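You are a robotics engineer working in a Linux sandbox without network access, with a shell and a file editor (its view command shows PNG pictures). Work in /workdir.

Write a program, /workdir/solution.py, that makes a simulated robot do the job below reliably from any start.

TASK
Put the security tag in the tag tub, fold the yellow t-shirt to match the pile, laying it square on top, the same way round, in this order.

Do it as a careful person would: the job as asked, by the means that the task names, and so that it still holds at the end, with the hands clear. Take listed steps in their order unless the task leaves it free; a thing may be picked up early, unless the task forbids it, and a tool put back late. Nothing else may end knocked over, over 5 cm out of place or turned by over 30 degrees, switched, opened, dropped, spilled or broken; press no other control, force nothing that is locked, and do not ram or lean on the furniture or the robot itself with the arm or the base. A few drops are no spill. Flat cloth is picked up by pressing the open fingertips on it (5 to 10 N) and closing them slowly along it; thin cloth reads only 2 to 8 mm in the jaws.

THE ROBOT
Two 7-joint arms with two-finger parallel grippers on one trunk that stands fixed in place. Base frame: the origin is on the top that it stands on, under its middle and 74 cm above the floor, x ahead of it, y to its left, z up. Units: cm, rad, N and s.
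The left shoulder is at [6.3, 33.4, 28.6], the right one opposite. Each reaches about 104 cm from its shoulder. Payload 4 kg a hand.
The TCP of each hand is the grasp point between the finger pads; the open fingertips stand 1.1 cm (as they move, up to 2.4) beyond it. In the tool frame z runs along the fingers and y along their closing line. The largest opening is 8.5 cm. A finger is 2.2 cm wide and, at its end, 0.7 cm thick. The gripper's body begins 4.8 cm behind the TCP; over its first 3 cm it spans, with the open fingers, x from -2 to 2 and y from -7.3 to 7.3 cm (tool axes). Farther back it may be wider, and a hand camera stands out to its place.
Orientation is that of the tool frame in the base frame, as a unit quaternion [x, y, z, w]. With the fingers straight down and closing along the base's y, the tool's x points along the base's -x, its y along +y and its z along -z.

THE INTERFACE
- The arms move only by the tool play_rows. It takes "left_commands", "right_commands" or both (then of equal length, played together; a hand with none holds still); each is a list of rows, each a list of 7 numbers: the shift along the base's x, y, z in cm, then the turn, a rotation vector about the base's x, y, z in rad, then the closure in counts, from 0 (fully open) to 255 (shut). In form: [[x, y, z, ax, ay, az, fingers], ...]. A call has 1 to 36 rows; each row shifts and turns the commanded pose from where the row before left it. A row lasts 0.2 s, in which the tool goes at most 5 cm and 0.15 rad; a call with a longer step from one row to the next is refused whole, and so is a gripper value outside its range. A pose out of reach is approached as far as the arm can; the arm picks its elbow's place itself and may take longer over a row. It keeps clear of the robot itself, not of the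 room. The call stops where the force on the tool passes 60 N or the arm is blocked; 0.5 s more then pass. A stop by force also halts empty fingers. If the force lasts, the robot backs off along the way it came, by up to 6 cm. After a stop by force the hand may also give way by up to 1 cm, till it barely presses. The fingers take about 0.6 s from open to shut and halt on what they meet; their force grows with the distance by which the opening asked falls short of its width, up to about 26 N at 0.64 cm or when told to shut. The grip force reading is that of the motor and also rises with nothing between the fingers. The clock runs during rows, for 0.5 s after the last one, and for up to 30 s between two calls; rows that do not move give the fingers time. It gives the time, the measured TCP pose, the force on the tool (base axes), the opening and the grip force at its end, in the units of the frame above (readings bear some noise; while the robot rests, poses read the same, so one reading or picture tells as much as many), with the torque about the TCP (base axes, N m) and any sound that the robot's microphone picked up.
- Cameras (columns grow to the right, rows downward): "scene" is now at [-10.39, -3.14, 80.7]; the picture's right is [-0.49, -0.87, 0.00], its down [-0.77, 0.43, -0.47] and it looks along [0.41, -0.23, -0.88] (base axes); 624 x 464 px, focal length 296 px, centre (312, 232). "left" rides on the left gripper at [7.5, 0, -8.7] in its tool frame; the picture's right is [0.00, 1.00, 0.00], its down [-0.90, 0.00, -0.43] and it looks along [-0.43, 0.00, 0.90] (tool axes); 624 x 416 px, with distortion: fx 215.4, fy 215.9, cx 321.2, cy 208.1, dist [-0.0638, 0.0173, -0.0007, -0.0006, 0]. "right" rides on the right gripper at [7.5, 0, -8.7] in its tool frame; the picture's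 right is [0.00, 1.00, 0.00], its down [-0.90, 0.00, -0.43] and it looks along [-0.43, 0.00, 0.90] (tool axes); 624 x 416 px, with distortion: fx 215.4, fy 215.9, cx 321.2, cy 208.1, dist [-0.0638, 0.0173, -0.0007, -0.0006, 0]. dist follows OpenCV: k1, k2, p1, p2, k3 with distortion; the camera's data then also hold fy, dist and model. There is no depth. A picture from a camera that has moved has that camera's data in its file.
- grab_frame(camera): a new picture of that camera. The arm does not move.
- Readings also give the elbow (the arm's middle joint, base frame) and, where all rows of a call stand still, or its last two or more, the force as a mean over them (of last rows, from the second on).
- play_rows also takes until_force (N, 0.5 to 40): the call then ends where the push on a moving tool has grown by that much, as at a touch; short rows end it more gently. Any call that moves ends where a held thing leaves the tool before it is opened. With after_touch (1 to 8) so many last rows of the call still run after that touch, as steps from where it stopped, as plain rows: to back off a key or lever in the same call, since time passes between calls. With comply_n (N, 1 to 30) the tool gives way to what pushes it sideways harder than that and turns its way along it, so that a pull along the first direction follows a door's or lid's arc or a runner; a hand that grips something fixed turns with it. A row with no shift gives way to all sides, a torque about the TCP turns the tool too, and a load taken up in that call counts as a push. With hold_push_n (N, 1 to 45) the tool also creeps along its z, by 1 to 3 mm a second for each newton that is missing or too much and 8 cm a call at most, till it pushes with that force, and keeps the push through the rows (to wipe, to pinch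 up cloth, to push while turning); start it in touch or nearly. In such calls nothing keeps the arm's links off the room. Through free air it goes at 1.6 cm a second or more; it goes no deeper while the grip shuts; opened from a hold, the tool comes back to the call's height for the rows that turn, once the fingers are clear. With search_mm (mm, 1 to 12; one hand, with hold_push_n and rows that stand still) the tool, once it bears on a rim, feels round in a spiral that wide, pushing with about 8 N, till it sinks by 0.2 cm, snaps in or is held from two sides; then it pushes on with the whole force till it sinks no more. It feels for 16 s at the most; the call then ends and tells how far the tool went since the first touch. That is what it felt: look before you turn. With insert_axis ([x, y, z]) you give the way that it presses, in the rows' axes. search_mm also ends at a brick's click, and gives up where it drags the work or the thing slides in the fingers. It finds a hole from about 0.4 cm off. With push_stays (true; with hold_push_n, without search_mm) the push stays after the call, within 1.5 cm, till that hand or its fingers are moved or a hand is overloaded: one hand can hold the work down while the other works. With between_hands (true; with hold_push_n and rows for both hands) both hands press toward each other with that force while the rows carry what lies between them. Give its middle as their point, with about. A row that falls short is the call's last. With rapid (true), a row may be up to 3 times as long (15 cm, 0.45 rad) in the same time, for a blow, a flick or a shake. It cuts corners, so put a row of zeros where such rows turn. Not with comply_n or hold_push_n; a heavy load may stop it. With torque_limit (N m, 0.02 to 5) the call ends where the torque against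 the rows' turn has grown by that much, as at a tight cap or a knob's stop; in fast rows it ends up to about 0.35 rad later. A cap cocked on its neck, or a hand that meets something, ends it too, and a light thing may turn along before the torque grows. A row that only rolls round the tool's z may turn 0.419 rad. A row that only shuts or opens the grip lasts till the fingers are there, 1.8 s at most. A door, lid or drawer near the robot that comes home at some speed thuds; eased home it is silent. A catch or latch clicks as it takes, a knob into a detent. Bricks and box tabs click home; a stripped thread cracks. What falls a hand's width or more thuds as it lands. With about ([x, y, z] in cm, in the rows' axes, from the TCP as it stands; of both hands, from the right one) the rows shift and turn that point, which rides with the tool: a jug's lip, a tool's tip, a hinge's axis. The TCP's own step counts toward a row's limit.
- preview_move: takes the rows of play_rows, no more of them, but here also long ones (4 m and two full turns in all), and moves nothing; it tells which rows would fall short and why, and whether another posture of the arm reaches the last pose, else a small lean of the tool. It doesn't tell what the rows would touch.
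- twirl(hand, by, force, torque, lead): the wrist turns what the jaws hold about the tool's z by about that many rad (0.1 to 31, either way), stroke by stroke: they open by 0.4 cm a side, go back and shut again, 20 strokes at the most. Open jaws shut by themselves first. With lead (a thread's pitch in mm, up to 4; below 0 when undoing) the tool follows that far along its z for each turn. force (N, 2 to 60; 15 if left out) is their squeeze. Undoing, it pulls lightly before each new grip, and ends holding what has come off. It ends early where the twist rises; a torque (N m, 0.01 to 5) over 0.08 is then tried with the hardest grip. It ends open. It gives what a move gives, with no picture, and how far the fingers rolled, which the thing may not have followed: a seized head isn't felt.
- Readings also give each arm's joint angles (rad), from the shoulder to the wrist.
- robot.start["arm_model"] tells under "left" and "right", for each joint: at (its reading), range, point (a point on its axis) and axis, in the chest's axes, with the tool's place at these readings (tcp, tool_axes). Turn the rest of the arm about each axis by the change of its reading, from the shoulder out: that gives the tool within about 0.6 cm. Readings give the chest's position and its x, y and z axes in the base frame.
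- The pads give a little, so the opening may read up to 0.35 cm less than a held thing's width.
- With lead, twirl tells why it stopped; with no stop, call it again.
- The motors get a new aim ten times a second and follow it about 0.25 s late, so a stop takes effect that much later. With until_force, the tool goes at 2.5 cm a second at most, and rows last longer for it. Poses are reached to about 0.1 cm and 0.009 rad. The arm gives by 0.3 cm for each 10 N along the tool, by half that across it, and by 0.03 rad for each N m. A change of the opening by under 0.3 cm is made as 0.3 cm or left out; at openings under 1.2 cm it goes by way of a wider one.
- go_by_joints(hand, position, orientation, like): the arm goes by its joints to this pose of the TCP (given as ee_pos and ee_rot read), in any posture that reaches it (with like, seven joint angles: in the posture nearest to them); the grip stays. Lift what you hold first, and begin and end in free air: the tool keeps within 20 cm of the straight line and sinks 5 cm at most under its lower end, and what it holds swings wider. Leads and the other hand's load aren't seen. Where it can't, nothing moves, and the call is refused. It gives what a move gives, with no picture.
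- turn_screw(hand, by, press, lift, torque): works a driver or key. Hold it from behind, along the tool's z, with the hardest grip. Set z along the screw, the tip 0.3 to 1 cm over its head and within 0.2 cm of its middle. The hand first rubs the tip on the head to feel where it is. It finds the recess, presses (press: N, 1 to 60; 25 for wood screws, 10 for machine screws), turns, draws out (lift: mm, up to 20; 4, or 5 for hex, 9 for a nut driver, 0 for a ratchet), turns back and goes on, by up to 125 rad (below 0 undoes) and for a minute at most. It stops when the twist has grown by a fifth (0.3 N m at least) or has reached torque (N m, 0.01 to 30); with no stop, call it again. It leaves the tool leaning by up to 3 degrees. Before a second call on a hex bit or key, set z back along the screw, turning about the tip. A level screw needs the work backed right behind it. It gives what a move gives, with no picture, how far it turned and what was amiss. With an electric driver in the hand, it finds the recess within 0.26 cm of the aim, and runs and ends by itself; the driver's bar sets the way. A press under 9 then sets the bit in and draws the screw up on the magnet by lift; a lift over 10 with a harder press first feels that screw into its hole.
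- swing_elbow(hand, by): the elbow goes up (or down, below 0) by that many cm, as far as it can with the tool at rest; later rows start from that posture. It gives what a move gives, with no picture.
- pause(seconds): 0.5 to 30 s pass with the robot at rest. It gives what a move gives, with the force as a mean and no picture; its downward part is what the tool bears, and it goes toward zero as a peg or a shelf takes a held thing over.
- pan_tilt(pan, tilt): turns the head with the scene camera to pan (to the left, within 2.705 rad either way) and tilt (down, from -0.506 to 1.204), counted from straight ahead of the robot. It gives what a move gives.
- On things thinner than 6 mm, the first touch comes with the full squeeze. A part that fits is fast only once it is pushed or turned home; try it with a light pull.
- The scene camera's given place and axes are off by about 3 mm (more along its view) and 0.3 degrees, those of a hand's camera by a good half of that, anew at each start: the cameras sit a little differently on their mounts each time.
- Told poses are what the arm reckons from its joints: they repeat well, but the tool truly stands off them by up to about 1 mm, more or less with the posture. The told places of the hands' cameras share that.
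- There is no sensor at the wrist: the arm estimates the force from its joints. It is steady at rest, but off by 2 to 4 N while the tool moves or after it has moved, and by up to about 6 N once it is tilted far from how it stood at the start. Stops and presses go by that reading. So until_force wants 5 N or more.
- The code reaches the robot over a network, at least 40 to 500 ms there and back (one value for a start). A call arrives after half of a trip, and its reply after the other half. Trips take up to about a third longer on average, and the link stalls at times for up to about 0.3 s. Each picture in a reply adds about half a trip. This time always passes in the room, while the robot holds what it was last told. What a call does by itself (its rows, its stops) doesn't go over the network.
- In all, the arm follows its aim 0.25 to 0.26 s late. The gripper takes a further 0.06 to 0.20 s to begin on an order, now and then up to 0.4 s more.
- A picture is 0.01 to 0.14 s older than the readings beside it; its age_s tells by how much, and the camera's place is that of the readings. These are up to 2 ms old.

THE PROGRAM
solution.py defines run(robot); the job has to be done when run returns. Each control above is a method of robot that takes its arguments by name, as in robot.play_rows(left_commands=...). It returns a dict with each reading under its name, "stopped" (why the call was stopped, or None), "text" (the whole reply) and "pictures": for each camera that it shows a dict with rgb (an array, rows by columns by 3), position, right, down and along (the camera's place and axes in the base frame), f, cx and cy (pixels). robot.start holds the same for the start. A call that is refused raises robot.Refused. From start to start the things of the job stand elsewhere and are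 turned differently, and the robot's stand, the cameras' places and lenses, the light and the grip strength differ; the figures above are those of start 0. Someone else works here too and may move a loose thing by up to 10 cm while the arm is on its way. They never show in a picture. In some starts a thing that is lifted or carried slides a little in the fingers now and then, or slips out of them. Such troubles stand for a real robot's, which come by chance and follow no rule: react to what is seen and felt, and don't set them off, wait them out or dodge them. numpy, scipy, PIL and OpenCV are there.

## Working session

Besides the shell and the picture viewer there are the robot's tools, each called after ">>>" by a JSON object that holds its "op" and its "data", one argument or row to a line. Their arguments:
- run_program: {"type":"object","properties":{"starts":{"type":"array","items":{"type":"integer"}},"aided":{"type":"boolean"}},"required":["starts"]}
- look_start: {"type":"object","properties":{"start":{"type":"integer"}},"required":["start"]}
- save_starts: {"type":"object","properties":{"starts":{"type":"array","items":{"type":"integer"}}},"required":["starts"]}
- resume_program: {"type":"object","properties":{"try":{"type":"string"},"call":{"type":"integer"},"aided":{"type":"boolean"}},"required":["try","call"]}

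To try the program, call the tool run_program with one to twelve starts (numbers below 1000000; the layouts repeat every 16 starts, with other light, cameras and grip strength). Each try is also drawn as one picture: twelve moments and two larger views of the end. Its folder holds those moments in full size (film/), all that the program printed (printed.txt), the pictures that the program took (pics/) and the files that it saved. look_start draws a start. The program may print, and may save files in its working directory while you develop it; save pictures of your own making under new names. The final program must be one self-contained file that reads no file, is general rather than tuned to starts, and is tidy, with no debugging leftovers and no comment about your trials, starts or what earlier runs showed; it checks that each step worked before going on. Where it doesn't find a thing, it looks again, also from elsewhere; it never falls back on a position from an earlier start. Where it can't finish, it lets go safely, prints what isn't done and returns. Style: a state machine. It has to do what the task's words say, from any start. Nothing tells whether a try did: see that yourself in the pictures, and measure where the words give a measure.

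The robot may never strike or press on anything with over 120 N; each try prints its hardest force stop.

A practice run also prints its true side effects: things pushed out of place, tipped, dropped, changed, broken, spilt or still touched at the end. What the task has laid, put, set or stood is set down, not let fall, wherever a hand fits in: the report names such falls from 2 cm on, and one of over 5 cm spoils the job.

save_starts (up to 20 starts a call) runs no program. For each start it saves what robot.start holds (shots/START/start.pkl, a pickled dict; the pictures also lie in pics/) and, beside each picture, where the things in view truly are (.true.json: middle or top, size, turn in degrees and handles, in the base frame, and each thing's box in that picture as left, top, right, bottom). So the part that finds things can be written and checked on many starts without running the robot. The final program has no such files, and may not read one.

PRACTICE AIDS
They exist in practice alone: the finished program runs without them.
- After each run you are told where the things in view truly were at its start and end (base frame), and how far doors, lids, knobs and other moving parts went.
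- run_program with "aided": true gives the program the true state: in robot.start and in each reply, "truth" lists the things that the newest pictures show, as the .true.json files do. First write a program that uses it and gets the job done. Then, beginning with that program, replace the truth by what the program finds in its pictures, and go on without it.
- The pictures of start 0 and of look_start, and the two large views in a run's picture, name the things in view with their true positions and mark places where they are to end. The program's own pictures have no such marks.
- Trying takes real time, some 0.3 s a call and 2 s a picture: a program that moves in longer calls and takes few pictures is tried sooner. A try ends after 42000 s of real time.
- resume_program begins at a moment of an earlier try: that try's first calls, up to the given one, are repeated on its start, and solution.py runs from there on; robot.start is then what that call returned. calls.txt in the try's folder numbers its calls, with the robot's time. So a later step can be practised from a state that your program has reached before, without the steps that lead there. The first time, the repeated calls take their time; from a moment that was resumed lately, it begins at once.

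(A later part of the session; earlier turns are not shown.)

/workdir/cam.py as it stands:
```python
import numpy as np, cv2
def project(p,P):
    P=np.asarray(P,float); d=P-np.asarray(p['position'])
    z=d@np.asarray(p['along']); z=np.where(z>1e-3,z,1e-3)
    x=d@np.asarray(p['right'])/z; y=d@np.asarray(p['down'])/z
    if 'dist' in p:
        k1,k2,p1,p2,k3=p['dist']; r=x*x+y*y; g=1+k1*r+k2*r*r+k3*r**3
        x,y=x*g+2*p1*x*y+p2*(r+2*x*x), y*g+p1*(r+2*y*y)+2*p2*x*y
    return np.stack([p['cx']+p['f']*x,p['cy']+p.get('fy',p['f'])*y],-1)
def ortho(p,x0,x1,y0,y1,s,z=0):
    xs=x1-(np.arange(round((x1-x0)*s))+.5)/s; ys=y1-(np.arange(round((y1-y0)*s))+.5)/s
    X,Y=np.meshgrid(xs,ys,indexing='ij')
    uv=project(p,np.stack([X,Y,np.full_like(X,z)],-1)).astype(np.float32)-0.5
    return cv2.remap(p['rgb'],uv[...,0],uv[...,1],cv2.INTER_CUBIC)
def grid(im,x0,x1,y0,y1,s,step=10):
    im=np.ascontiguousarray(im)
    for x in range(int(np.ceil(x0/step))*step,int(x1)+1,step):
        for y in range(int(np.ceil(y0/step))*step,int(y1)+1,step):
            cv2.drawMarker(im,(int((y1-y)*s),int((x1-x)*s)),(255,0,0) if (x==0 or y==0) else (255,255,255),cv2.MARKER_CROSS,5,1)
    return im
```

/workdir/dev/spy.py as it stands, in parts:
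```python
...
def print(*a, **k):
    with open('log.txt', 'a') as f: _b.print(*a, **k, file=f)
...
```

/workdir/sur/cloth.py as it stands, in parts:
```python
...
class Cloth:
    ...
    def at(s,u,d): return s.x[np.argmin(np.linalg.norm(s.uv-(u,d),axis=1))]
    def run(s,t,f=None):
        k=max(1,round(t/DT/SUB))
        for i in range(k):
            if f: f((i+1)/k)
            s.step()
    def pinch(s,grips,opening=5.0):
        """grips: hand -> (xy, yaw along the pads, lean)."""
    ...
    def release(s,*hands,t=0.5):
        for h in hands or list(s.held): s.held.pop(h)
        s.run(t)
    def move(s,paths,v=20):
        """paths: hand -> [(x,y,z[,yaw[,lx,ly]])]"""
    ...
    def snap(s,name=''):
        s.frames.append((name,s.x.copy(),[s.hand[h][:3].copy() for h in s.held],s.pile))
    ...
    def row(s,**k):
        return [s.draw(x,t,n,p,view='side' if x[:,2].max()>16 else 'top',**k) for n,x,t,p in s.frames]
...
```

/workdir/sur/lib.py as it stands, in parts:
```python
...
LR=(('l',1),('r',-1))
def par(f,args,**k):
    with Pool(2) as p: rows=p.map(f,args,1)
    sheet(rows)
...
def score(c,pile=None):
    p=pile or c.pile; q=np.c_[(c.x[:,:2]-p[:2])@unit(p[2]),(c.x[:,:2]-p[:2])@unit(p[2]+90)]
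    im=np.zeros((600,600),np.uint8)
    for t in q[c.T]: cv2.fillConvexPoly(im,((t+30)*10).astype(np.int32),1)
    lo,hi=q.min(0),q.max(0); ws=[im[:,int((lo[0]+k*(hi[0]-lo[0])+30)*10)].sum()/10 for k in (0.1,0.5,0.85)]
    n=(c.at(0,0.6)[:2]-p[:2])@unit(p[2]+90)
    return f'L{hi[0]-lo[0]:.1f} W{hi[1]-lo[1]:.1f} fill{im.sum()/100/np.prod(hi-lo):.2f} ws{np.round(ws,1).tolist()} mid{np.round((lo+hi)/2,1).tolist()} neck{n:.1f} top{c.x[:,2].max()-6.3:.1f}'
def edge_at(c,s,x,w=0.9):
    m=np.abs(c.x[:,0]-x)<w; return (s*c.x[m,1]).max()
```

```bash
cd /workdir; cat stage.py; ls runs | tail -14; ls runs/$(ls runs | grep ^015 | head -1) | head -60 | tr '\n' ' '; python stage.py 015 fold_sides:0 4 400 30 0.5
```

```text
# usage: stage.py run state nth [cols size half z] [starts...] : ortho crops centred on the shirt, collar up
import sys,pickle,glob,numpy as np,cv2
from cam import *
def tile(f,size,half,z,centre=None):
    p=pickle.load(open(f,'rb')); T=[t for t in (p.get('truth') or []) if 'own_corners' in t]
    p=dict(p); p['position']=np.array(p['position'])+[*p.get('shift',(0,0)),0]
    c=centre if centre is not None else np.array(T[0]['centre'][:2]) if T else np.array([28,0.])
    s=size/2/half; x0,x1,y0,y1=c[0]-half,c[0]+half,c[1]-half,c[1]+half
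    im=cv2.resize(ortho(p,x0,x1,y0,y1,s,z),(size,size))[:,:,::-1].copy()
    for k in range(int(np.ceil(x0/5)),int(x1/5)+1):
        for l in range(int(np.ceil(y0/5)),int(y1/5)+1): cv2.circle(im,(int((y1-l*5)*s),int((x1-k*5)*s)),1,(255,255,255),-1)
    for t in T:
        for i,q in enumerate(t['own_corners']+[t['neck']]):
            q=(int((y1-q[1])*s),int((x1-q[0])*s)); cv2.circle(im,q,2,(255,0,0),-1); cv2.putText(im,str(i),q,0,.45,(255,0,0),1)
    cv2.putText(im,f.split('/')[-2][4:]+' '+f.split('/')[-1][:-4],(4,14),0,0.45,(0,0,255),1)
    return im
def sheet(ims,cols):
    while len(ims)%cols: ims.append(ims[0]*0)
    cv2.imwrite('/workdir/v/m.png',np.vstack([np.hstack(ims[i:i+cols]) for i in range(0,len(ims),cols)]))
if __name__=='__main__':
    run,spec=sys.argv[1],sys.argv[2].split(','); cols,size,half,z=map(float,sys.argv[3:7])
    dirs=[f'runs/{run}_start{s}' for s in sys.argv[7:]] or sorted(glob.glob(f'runs/{run}_*'),key=lambda d:int(d.split('start')[1]))
    ims=[]
    for d in dirs:
        for sp in spec:
            st,n=sp.split(':'); fs=sorted(glob.glob(f'{d}/p*_{st}.pkl'))
            try: f=fs[int(n)]
            except IndexError: ims.append(np.zeros((int(size),int(size),3),np.uint8)); continue
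            c=None
            if st in ('inspect','return_pile'): c=pickle.load(open(f,'rb'))['pile'][0]
            ims.append(tile(f,int(size),half,z,c))
    sheet(ims,int(cols))
014_start8
014_start9
015_start1
015_start10
015_start11
015_start12
015_start13
015_start2
015_start4
015_start5
015_start6
015_start7
015_start8
015_start9
calls.txt film film.png log.txt p004_survey.pkl p007_take_tag.pkl p011_place_tag.pkl p015_check_tag.pkl p017_plan_lane.pkl p019_plan_lane.pkl p021_take_sleeve.pkl p026_take_other_sleeve.pkl p033_take_hem.pkl p040_fold_sides.pkl p047_fold_sides.pkl p052_fetch_pile.pkl p060_fetch_pile.pkl p062_fetch_pile.pkl p064_take_shoulders.pkl p068_hang.pkl p073_take_sleeve.pkl p078_take_other_sleeve.pkl p085_take_hem.pkl p086_take_sleeve.pkl p092_take_other_sleeve.pkl p100_take_hem.pkl p107_fold_sides.pkl p114_fold_sides.pkl p119_fetch_pile.pkl p121_take_shoulders.pkl p125_hang.pkl p141_return_pile.pkl pics printed.txt solution.py 
```

View /workdir/v/m.png

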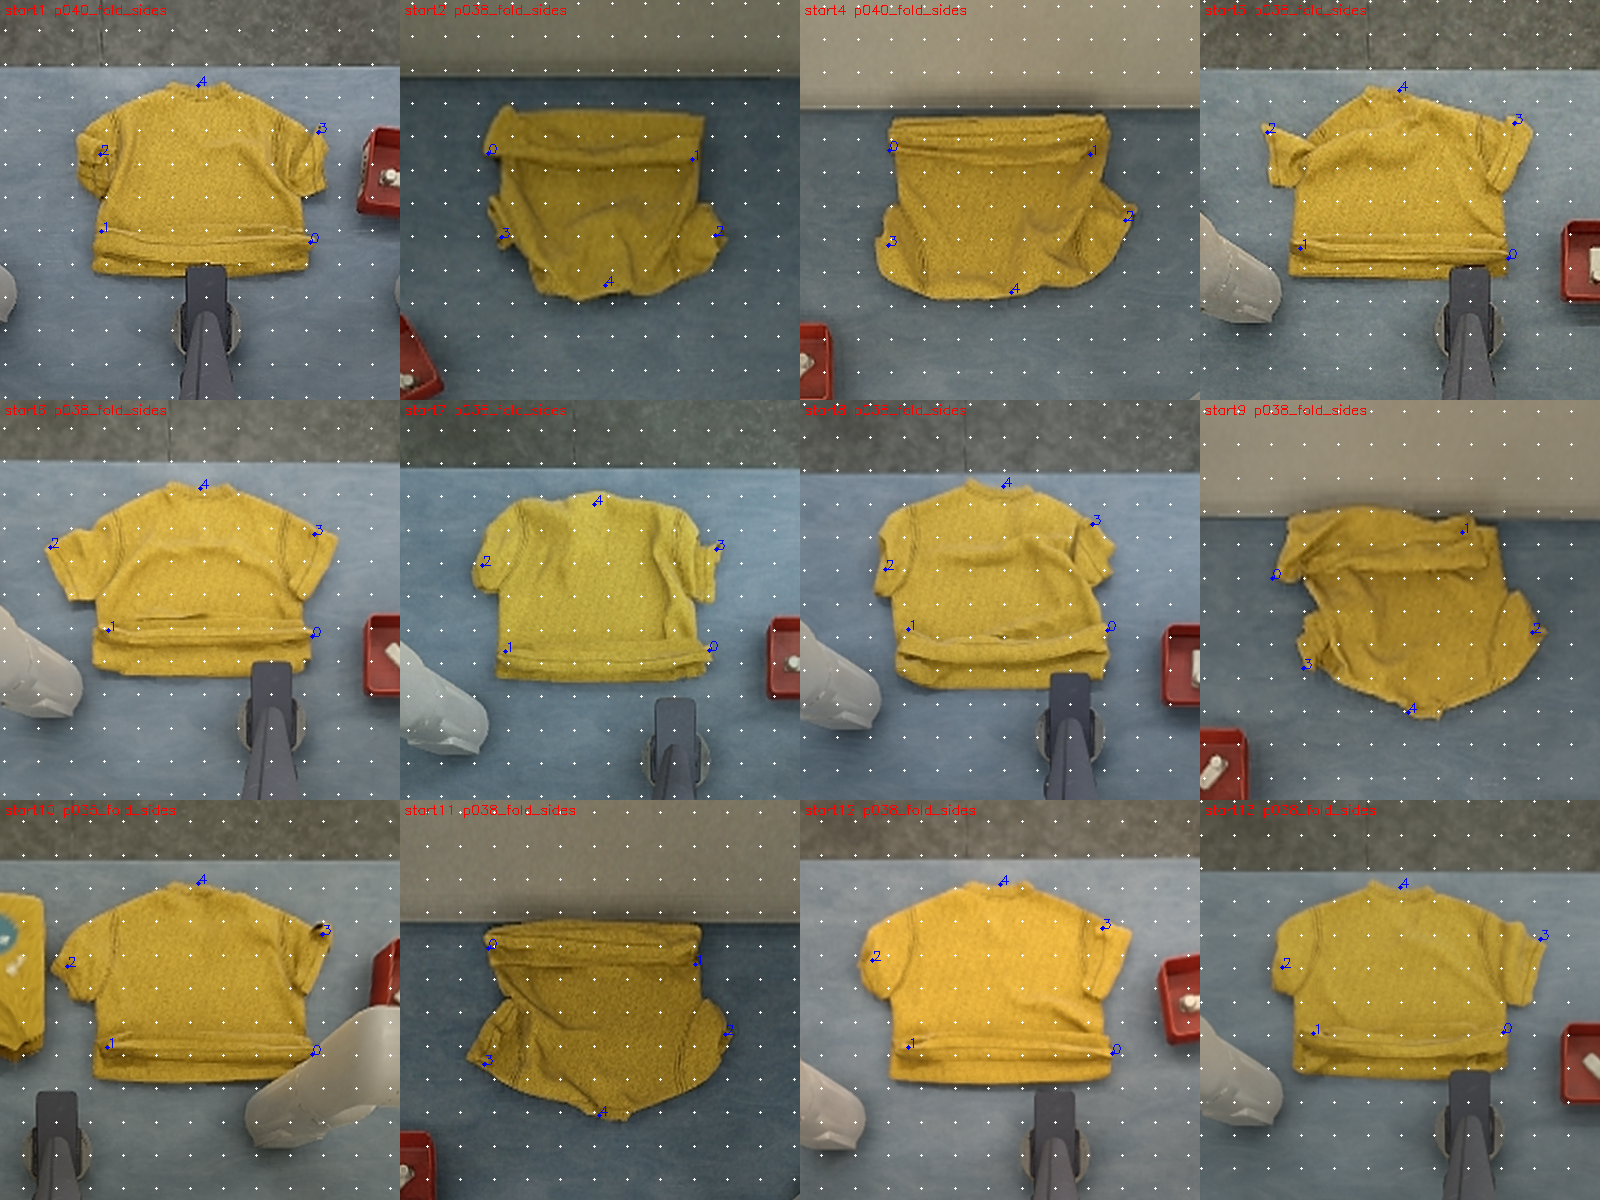

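```bash
cd /workdir/sur; cat > z.py <<'E'
from lib import *
def edgeD(u): return float(np.interp(abs(u),[5.5,6.2,14.5,21.3],[0,1.2,5,9]))
def make(stiff,mu,kind):
    return Cloth(stiff=stiff,mu=mu,mut=mu,collar=(40,0),face=-1 if kind=='A' else 1)
def double(c,kind,U=11.5,bite=3.5,hem=19.5,turn=0.0,zt=13,lean=-20,end=0.0,fold=None,snap=True,drag=0,slack=0.0):
    sg=-1 if kind=='A' else 1; fold=fold or (39 if kind=='A' else 22.5)
    top=c.at(0,0.6)[0]+0.6
    c.pinch({h:((top-edgeD(U)-bite+2.5,s*U),90) for h,s in LR},5)
    H=41.5-edgeD(U)-bite; X=lambda s: fold+sg*s
    mv=lambda pts,v: c.move({h:[(X(q),s*(U-slack),z,90,l,0) for q,z,l in pts] for h,s in LR},v)
    x0=(c.hand['l'][0]-fold)*sg
    mv([(x0-sg*3,10,0),((x0+hem)/2,26,lean/2),(hem+drag,H+5,lean),(hem+drag,H+5,lean)],22)
    if snap: c.snap(kind)
    e=21.5-edgeD(U)-bite+end
    mv([(hem+drag,H+2,lean),(hem-1,H-1.5,lean),(turn,zt+2,lean),(turn,zt,lean)],14)
    if snap: c.snap()
    mv([(e*0.45,zt*0.78,lean),(e*0.85,zt*0.4,lean),(e,1.8,lean)],12)
    if snap: c.snap()
    c.release()
    S=(c.x[:,0]-fold)*sg
    f=lambda u,d:(c.at(u,d)[0]-fold)*sg
    return f'fold {S.min():.1f} collar {f(0,0.6)+0.6:.1f} sh {f(9,2.3):.1f},{f(-9,2.3):.1f} hem {f(15,41.5):.1f},{f(9,41.5):.1f},{f(0,41.5):.1f},{f(-15,41.5):.1f} top {c.x[:,2].max():.1f} y {c.x[:,1].min():.1f},{c.x[:,1].max():.1f}'
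E
cat > t6.py <<'E'
from z import *
def f(a):
    kind,stiff,mu,k=a
    c=make(stiff,mu,kind); r=double(c,kind,**k); c.snap(str(k)); print(a,r); return c.row(size=280)
par(f,[('A',1.3,0.8,dict(U=11.5)),('A',1.3,0.8,dict(U=9.5)),('A',1.7,0.7,dict(U=11.5)),('B',1.3,0.8,dict(U=11.5)),('B',1.3,0.8,dict(U=9.5)),('B',1.7,0.7,dict(U=11.5))])
E
time python t6.py
```

```text
('A', 1.3, 0.8, {'U': 9.5}) fold 2.0 collar 12.6 sh 13.7,13.1 hem 21.1,20.0,18.6,19.8 top 3.6 y -15.8,16.0
('B', 1.3, 0.8, {'U': 11.5}) fold 0.4 collar 15.6 sh 17.8,15.0 hem 19.6,19.5,19.2,17.8 top 2.8 y -17.7,16.5
('B', 1.7, 0.7, {'U': 11.5}) fold 1.0 collar 14.8 sh 16.7,16.2 hem 19.2,19.0,19.9,16.4 top 3.9 y -20.3,18.0
('A', 1.3, 0.8, {'U': 11.5}) fold -0.4 collar 12.0 sh 12.7,13.5 hem 18.9,19.2,19.6,20.3 top 2.3 y -17.7,15.7
('A', 1.7, 0.7, {'U': 11.5}) fold -0.3 collar 12.1 sh 13.0,13.6 hem 18.8,19.3,20.2,22.2 top 3.1 y -16.8,16.2
('B', 1.3, 0.8, {'U': 9.5}) fold 1.2 collar 17.0 sh 17.2,17.3 hem 17.0,18.7,20.2,16.9 top 5.0 y -15.6,17.8
real	0m13.278s
user	0m25.766s
sys	0m0.095s
```

View /workdir/v/m.png

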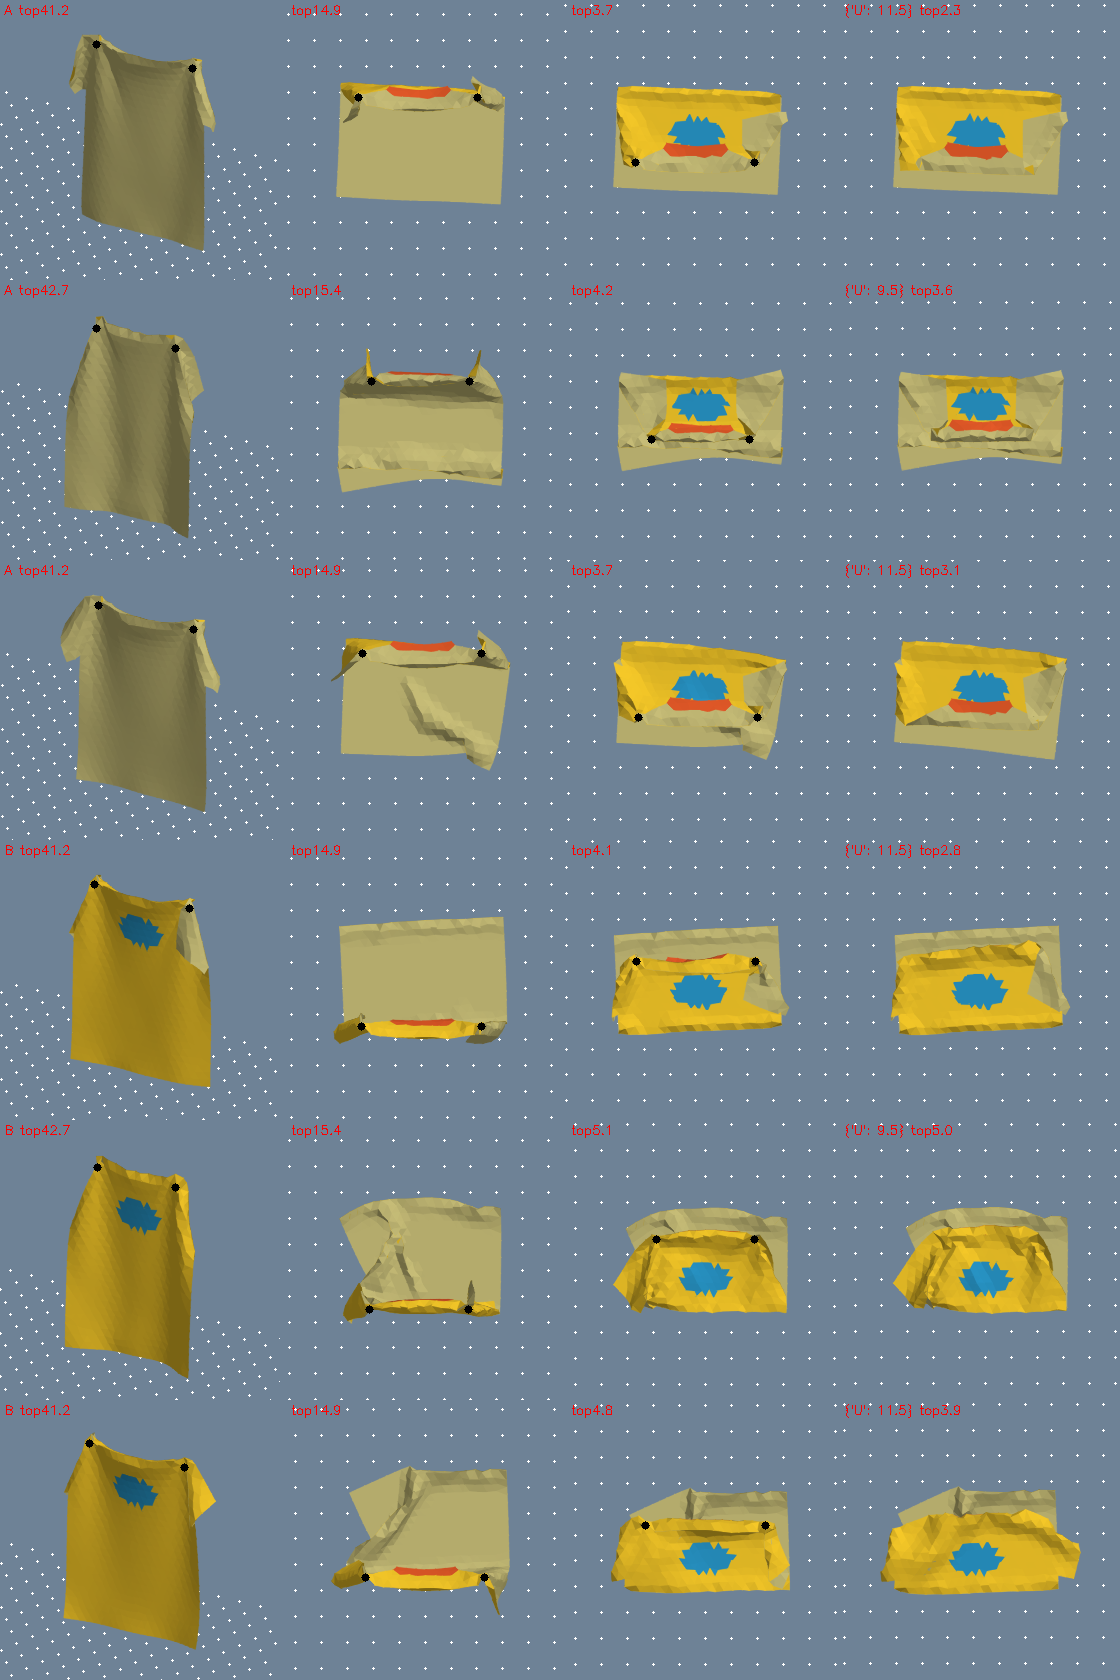

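```bash
cd /workdir/sur; cat > u.py <<'E'
from lib import *
def mv(c,pts,v,half,y=0):
    c.move({h:[(q[0],y+s*half,q[1],90,q[2] if len(q)>2 else 0,0) for q in pts] for h,s in LR},v)
def landed(kind,stiff,mu,seed=0,gap=1.5):
    rng=np.random.default_rng(seed)
    c=Cloth(stiff=stiff,mu=mu,mut=mu,collar=(61.5,0),face=-1 if kind=='A' else 1)
    c.pinch({h:((20.8+rng.uniform(-.5,.5),s*14.4),90) for h,s in LR}); half=14.4-rng.uniform(0,0.5)
    X=41 if kind=='A' else 51
    mv(c,[(28,15),(38,35),(X+3,44)],30,half)
    u,d=c.uv.T; cup=[rng.choice([-1,1,-1])*rng.uniform(2,6) for _ in range(2)]
    c.v[:,0]+=np.where(u>0,cup[0],cup[1])*np.maximum(np.abs(u)-10,0)*1.5*(d<20); c.run(0.7)
    if kind=='A':
        mv(c,[(X,42),(X-2,40.5),(X-22,20.5),(X-24,16.5)],12,half)
        top=c.x[c.uv[:,1]<3,0].max(); e=top-gap-3.0
        mv(c,[(X-24+0.4*(e-X+24),13),(X-24+0.8*(e-X+24),7),(e,1.8)],12,half)
    else:
        mv(c,[(X,42),(X-2,40.5),(X-22,20.5,-8),(X-33,9,-20),(X-36,2,-20)],12,half)
    c.release(t=0.3); c.snap(f'{kind} {stiff} {mu}')
    return c
def report(c,sg):
    S=c.x[:,0]*sg; o=S.min(); f=lambda u,d:c.at(u,d)[0]*sg-o
    return f'L {S.max()-o:.1f} collar {f(0,0.6)+0.6:.1f} sh {f(9,2.3):.1f},{f(-9,2.3):.1f} hem {f(15,41.5):.1f},{f(9,41.5):.1f},{f(0,41.5):.1f},{f(-9,41.5):.1f},{f(-15,41.5):.1f} top {c.x[:,2].max():.1f} y {c.x[:,1].min():.1f},{c.x[:,1].max():.1f}'
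def flip(c,kind,level=21.7,drag=3,lean=15,U=1.4):
    top=c.x[c.uv[:,1]<3,0].max()
    if kind=='A':
        x=c.x[:,0].min()+0.6; sg=-1; end=39
    else:
        x=top-level; sg=1; end=22.5
    c.pinch({h:((x,s*(edge_at(c,s,x+1)-U)),90) for h,s in LR},4.5)
    half=(c.hand['l'][1]-c.hand['r'][1])/2; y=c.hand['l'][1]-half; H=19.5
    P=lambda s,z,l=0:(end+sg*s,z,sg*l)
    mv(c,[(x+2,8),((x+end+sg*(H+drag))/2,21),P(H+drag+2,H+4.5),P(H+drag+2,H+4.5)],20,half,y); c.snap()
    mv(c,[P(H+drag,H+1.5),P(H+drag-3,H-1.5),P(9,9,lean),P(4,4,lean),P(1.5,1.8,lean)],12,half,y)
    c.release(t=0.3); c.snap(); return sg
E
cat > t7.py <<'E'
from u import *
def f(a):
    row=[]
    for kind in 'AB':
        stiff,mu,seed=a
        c=landed(kind,stiff,mu,seed); r=report(c,1); sg=flip(c,kind); print(kind,a,r[:40] if kind=='A' else '','|',report(c,sg)); row+=c.row(size=270)
    return row
par(f,[(1.1,0.8,0),(1.3,0.8,1),(1.3,0.6,2),(1.5,0.9,3),(1.7,0.7,4),(1.5,0.7,5)])
E
time python t7.py
```

```text
A (1.3, 0.8, 1) L 21.6 collar 21.4 sh 19.2,18.7 hem 16.4 | L 21.9 collar 21.8 sh 19.5,19.2 hem 19.3,19.5,19.6,19.6,19.6 top 1.7 y -21.5,21.0
B (1.3, 0.8, 1)  | L 22.0 collar 21.9 sh 19.4,19.6 hem 20.2,20.0,19.8,19.4,19.2 top 2.1 y -20.4,19.7
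A (1.3, 0.6, 2) L 21.7 collar 21.6 sh 19.4,18.8 hem 14.9 | L 21.8 collar 21.7 sh 19.4,19.2 hem 19.7,19.7,19.6,19.5,19.5 top 1.7 y -21.1,21.5
B (1.3, 0.6, 2)  | L 21.9 collar 21.9 sh 19.5,19.4 hem 19.4,19.4,19.5,19.6,19.7 top 1.7 y -20.0,19.8
A (1.7, 0.7, 4) L 21.8 collar 21.7 sh 18.9,19.5 hem 20.1 | L 21.8 collar 21.8 sh 19.1,19.5 hem 19.8,19.8,19.6,19.4,19.3 top 1.7 y -21.1,21.5
B (1.7, 0.7, 4)  | L 21.9 collar 21.9 sh 19.5,19.3 hem 19.3,19.4,19.5,19.6,19.7 top 1.7 y -21.1,21.5
A (1.1, 0.8, 0) L 21.4 collar 21.4 sh 18.9,18.7 hem 16.4 | L 22.2 collar 22.2 sh 19.8,19.7 hem 20.6,20.4,19.9,19.4,19.1 top 1.8 y -20.9,20.3
B (1.1, 0.8, 0)  | L 22.1 collar 21.9 sh 19.8,19.2 hem 19.2,19.3,19.4,19.5,19.5 top 2.1 y -19.5,20.2
A (1.5, 0.9, 3) L 21.7 collar 21.8 sh 19.2,19.2 hem 19.5 | L 22.2 collar 22.2 sh 19.7,19.8 hem 19.1,19.3,19.5,19.5,19.5 top 1.7 y -21.4,21.1
B (1.5, 0.9, 3)  | L 21.9 collar 21.9 sh 19.5,19.5 hem 19.3,19.4,19.5,19.5,19.5 top 1.7 y -20.6,20.1
A (1.5, 0.7, 5) L 21.4 collar 21.3 sh 18.9,18.7 hem 15.4 | L 21.9 collar 21.9 sh 19.4,19.4 hem 19.7,19.7,19.6,19.5,19.4 top 2.0 y -21.2,21.4
B (1.5, 0.7, 5)  | L 21.9 collar 21.9 sh 19.5,19.5 hem 19.4,19.4,19.5,19.6,19.6 top 1.7 y -21.4,20.2
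real	0m51.143s
user	1m39.492s
sys	0m0.111s
```

View /workdir/v/m.png

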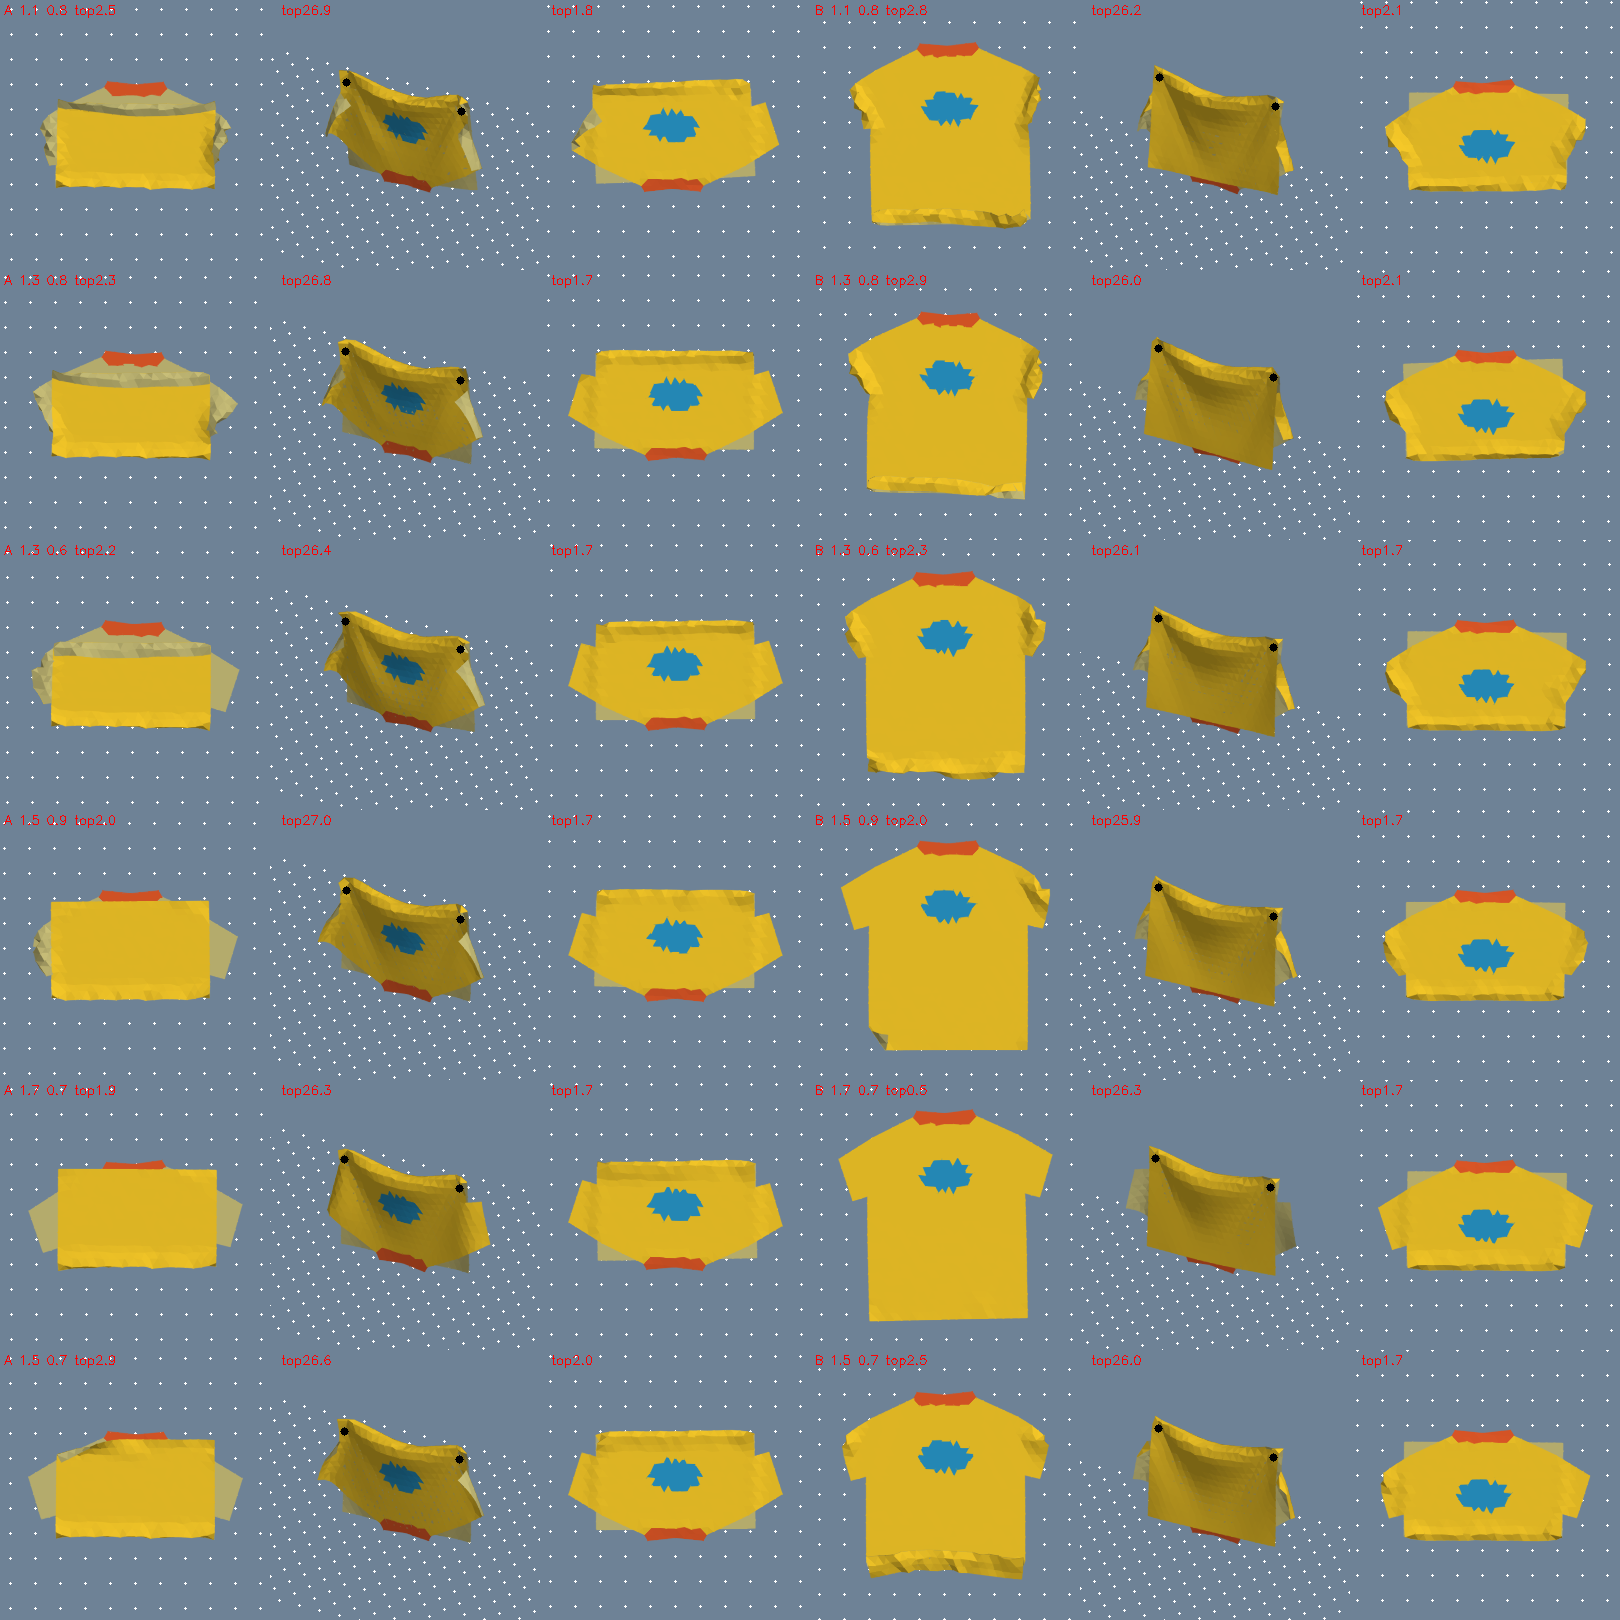

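```bash
cd /workdir/sur; cat > mkstates.py <<'E'
from u import *
import pickle
def f(a):
    kind,stiff,mu,seed=a
    c=landed(kind,stiff,mu,seed); sg=flip(c,kind); c.frames=[]; c.kind=kind
    if kind=='B':   # mirror into A's frame
        c.x[:,0]=61.5-c.x[:,0]; c.x[:,1]*=-1; c.v[:]=0; c.slip[:]=0
    return c
if __name__=='__main__':
    with Pool(2) as p: S=p.map(f,[('A',1.1,0.8,0),('B',1.3,0.8,1),('A',1.3,0.6,2),('B',1.5,0.9,3),('A',1.8,0.7,4),('A',2.2,0.8,5)],1)
    pickle.dump(S,open('states.pkl','wb'))
E
python mkstates.py
cat > w.py <<'E'
from u import *
import pickle
S=pickle.load(open('states.pkl','rb'))
P1=((4,31),(0,27),(-5,23.5),(-10,19.5),(-10,18.5))
P2=((-4,17),(2,13.5),(7,7.5),(9,2))
def lay(i,yaw=0,u=9,p1=P1,p2=P2,lean=35,o=5,inset=1.3,pull=0.0,hang=34,endlean=None,snap=1):
    c=copy.deepcopy(S[i]); x1=c.x[:,0].max(); xc=c.x[:,0].min(); x0=c.at(9,2.3)[0]; yn=c.at(0,0.6)[1]
    c.pinch({'l':((x0+inset,yn-u),yaw),'r':((x1-inset-0.3,yn-u),yaw)},o)
    X={'l':c.hand['l'][0]-pull,'r':c.hand['r'][0]+pull}
    if yaw==90: X={'l':X['l']+0.8,'r':X['r']-0.8}
    go=lambda pts,v: c.move({h:[(X[h],y,z,yaw,0,l) for y,z,l in pts] for h in 'lr'},v)
    go([(yn-u+2,8,0),(yn-u+6,20,10),(0,hang+3,lean),(0,hang+3,lean)],20)
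    py=p1[0][0]; c.pile=((x1+xc)/2,py,180)
    if snap>1: c.snap()
    go([(py-q,z+6.3,lean) for q,z in p1],12)
    if snap>1: c.snap()
    n=len(p2); el=lean if endlean is None else endlean
    go([(py-q,z+6.3,lean+(el-lean)*(k+1)/n) for k,(q,z) in enumerate(p2)],12)
    if snap>1: c.snap()
    c.release(t=0.4); c.snap(f'{i}')
    return c
E
cat > t8.py <<'E'
from w import *
def f(a):
    i,k=a; c=lay(i,snap=2,**k); print(a,score(c)); return c.row(size=270,half=20)
par(f,[(i,k) for k in (dict(yaw=0),dict(yaw=90,o=4)) for i in (1,3,5)])
E
time python t8.py
```

```text
(3, {'yaw': 0}) L21.7 W20.0 fill0.89 ws[19.5, 18.6, 17.5] mid[-0.0, 2.7] neck5.5 top2.7
(1, {'yaw': 90, 'o': 4}) L21.6 W24.9 fill0.84 ws[22.4, 24.7, 17.0] mid[0.5, 4.1] neck5.1 top3.1
(5, {'yaw': 90, 'o': 4}) L21.7 W25.7 fill0.88 ws[23.4, 25.3, 20.3] mid[-0.4, 5.7] neck4.0 top4.4
(1, {'yaw': 0}) L21.6 W20.5 fill0.89 ws[20.5, 19.3, 18.2] mid[0.2, 3.2] neck6.1 top2.6
(5, {'yaw': 0}) L22.2 W20.9 fill0.90 ws[20.9, 20.2, 19.1] mid[0.0, 3.2] neck6.1 top2.8
(3, {'yaw': 90, 'o': 4}) L22.3 W23.6 fill0.89 ws[22.6, 23.2, 19.2] mid[0.2, 3.9] neck4.5 top3.5
real	0m16.958s
user	0m33.185s
sys	0m0.048s
```

View /workdir/v/m.png

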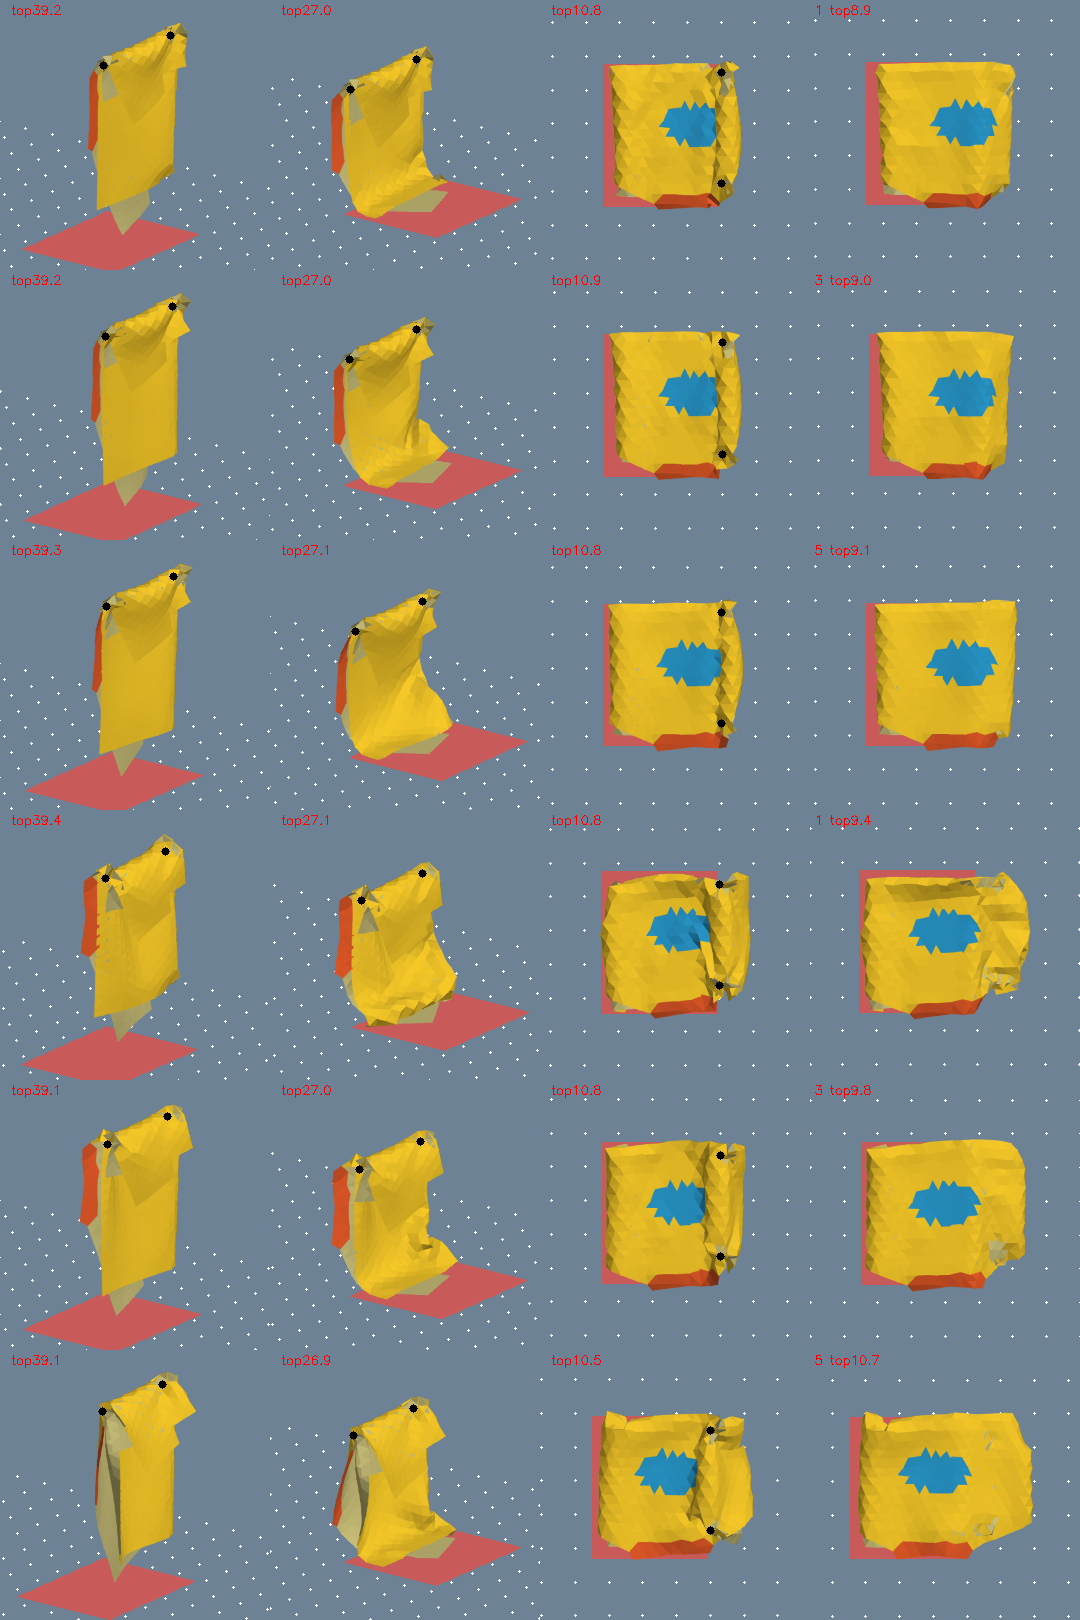

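```bash
cd /workdir/sur; cat > t8.py <<'E'
from w import *
def path(t=3.5,far=-10,zl=13.5,e=6.2,H=27.8,bow=1.0):
    p1=((t+2,H+2),(t-1,H-1),(far,zl+1.5),(far,zl))
    p2=tuple((far+k*(e-far),2+(zl-2)*((1-k)+bow*0.25*np.sin(np.pi*k))) for k in (0.3,0.6,0.85,1))
    return dict(p1=p1,p2=p2)
def f(a):
    k,m=a; row=[]
    for i in range(6):
        c=lay(i,**path(**k),**m); print(a,i,score(c)); row+=c.row(size=270,half=17)
    return row
if __name__=='__main__': par(f,[({},{}),(dict(bow=0),{}),(dict(t=5.5,far=-8),{}),({},dict(lean=10)),({},dict(lean=45,o=4,u=8.7)),(dict(far=-7,zl=14.5),dict(lean=25))])
E
time python t8.py | sort | cut -c1-150
```

```text
({'bow': 0}, {}) 0 L21.6 W17.3 fill0.93 ws[16.5, 16.8, 17.1] mid[-0.2, 0.5] neck-0.1 top3.1
({'bow': 0}, {}) 1 L21.5 W17.6 fill0.93 ws[17.4, 16.9, 16.5] mid[-0.2, 0.4] neck-0.1 top2.7
({'bow': 0}, {}) 2 L22.0 W17.3 fill0.92 ws[16.9, 16.8, 16.3] mid[0.0, 0.4] neck-0.1 top3.1
({'bow': 0}, {}) 3 L22.1 W17.2 fill0.92 ws[16.8, 16.6, 16.4] mid[0.0, 0.4] neck-0.3 top2.8
({'bow': 0}, {}) 4 L21.9 W17.0 fill0.94 ws[16.8, 16.7, 16.6] mid[-0.4, 0.4] neck-0.4 top2.9
({'bow': 0}, {}) 5 L22.3 W17.4 fill0.93 ws[17.2, 17.0, 17.1] mid[0.0, 0.3] neck-0.2 top3.1
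({'far': -7, 'zl': 14.5}, {'lean': 25}) 0 L21.4 W18.3 fill0.92 ws[16.2, 17.9, 17.7] mid[-0.1, 0.8] neck-0.2 top3.4
({'far': -7, 'zl': 14.5}, {'lean': 25}) 1 L21.5 W18.6 fill0.91 ws[16.0, 18.2, 17.3] mid[0.0, 1.1] neck-0.5 top3.9
({'far': -7, 'zl': 14.5}, {'lean': 25}) 2 L21.7 W18.2 fill0.91 ws[17.2, 17.8, 16.8] mid[0.0, 1.2] neck0.5 top3.4
({'far': -7, 'zl': 14.5}, {'lean': 25}) 3 L21.8 W18.3 fill0.93 ws[17.8, 17.8, 17.5] mid[-0.2, 1.2] neck0.5 top3.1
({'far': -7, 'zl': 14.5}, {'lean': 25}) 4 L21.7 W18.2 fill0.93 ws[16.7, 18.1, 17.2] mid[-0.2, 0.7] neck-1.0 top3.4
({'far': -7, 'zl': 14.5}, {'lean': 25}) 5 L22.3 W18.8 fill0.91 ws[18.6, 18.4, 17.5] mid[-0.0, 1.0] neck0.0 top2.9
({'t': 5.5, 'far': -8}, {}) 0 L21.5 W16.5 fill0.94 ws[16.0, 15.9, 16.2] mid[0.2, 0.8] neck-0.4 top3.6
({'t': 5.5, 'far': -8}, {}) 1 L21.3 W17.1 fill0.91 ws[15.8, 16.2, 16.1] mid[0.1, 1.2] neck0.0 top4.2
({'t': 5.5, 'far': -8}, {}) 2 L21.9 W16.5 fill0.92 ws[16.1, 15.9, 15.8] mid[0.1, 1.1] neck0.0 top3.3
({'t': 5.5, 'far': -8}, {}) 3 L21.9 W16.4 fill0.93 ws[16.3, 15.6, 15.9] mid[-0.1, 1.0] neck-0.4 top2.8
({'t': 5.5, 'far': -8}, {}) 4 L22.0 W16.7 fill0.93 ws[16.3, 16.1, 15.9] mid[-0.4, 1.2] neck-0.5 top2.9
({'t': 5.5, 'far': -8}, {}) 5 L22.3 W16.7 fill0.92 ws[16.5, 16.2, 16.0] mid[0.0, 0.8] neck-0.4 top3.1
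({}, {'lean': 10}) 0 L21.1 W17.4 fill0.95 ws[16.8, 17.4, 17.0] mid[0.1, 0.3] neck-0.7 top4.5
({}, {'lean': 10}) 1 L21.5 W17.5 fill0.94 ws[16.3, 17.4, 17.0] mid[-0.1, 0.3] neck-0.7 top3.9
({}, {'lean': 10}) 2 L21.9 W17.7 fill0.93 ws[17.7, 17.5, 16.2] mid[-0.1, 0.4] neck-0.6 top2.9
({}, {'lean': 10}) 3 L22.1 W17.4 fill0.93 ws[17.2, 17.3, 16.3] mid[-0.1, 0.3] neck-1.0 top2.9
({}, {'lean': 10}) 4 L21.6 W17.8 fill0.94 ws[17.4, 17.6, 17.1] mid[-0.2, 0.3] neck-1.2 top3.4
({}, {'lean': 10}) 5 L22.3 W18.4 fill0.91 ws[18.1, 17.9, 17.5] mid[0.1, 0.3] neck-0.6 top3.0
({}, {'lean': 45, 'o': 4, 'u': 8.7}) 0 L21.6 W16.7 fill0.94 ws[16.5, 16.2, 16.4] mid[-0.3, 0.0] neck-0.8 top3.0
({}, {'lean': 45, 'o': 4, 'u': 8.7}) 1 L21.8 W17.3 fill0.92 ws[16.7, 16.5, 16.1] mid[-0.1, 0.0] neck-0.3 top2.8
({}, {'lean': 45, 'o': 4, 'u': 8.7}) 2 L22.0 W16.7 fill0.92 ws[16.2, 16.3, 16.1] mid[-0.0, 0.1] neck-0.5 top3.1
({}, {'lean': 45, 'o': 4, 'u': 8.7}) 3 L21.9 W16.7 fill0.94 ws[15.9, 16.5, 16.5] mid[0.1, 0.0] neck-0.4 top3.1
({}, {'lean': 45, 'o': 4, 'u': 8.7}) 4 L21.6 W16.6 fill0.95 ws[16.3, 16.5, 16.4] mid[-0.1, 0.1] neck-0.6 top3.4
({}, {'lean': 45, 'o': 4, 'u': 8.7}) 5 L22.1 W17.1 fill0.92 ws[16.6, 16.6, 16.7] mid[0.0, 0.1] neck-0.4 top3.0
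({}, {}) 0 L21.4 W17.4 fill0.93 ws[16.5, 16.8, 17.3] mid[-0.2, 0.6] neck-0.1 top3.5
({}, {}) 1 L21.6 W17.1 fill0.94 ws[16.8, 16.8, 16.5] mid[-0.2, 0.4] neck-0.4 top3.1
({}, {}) 2 L21.9 W17.6 fill0.91 ws[16.9, 16.9, 16.6] mid[-0.0, 0.3] neck-0.1 top3.2
({}, {}) 3 L21.9 W17.1 fill0.94 ws[17.0, 16.6, 16.8] mid[-0.1, 0.4] neck-0.4 top2.7
({}, {}) 4 L22.0 W17.4 fill0.92 ws[16.8, 16.8, 16.5] mid[-0.4, 0.5] neck-0.6 top2.9
({}, {}) 5 L22.3 W17.6 fill0.92 ws[17.3, 17.2, 17.1] mid[0.0, 0.3] neck-0.4 top3.0
real	2m8.237s
user	4m7.535s
sys	0m0.725s
```

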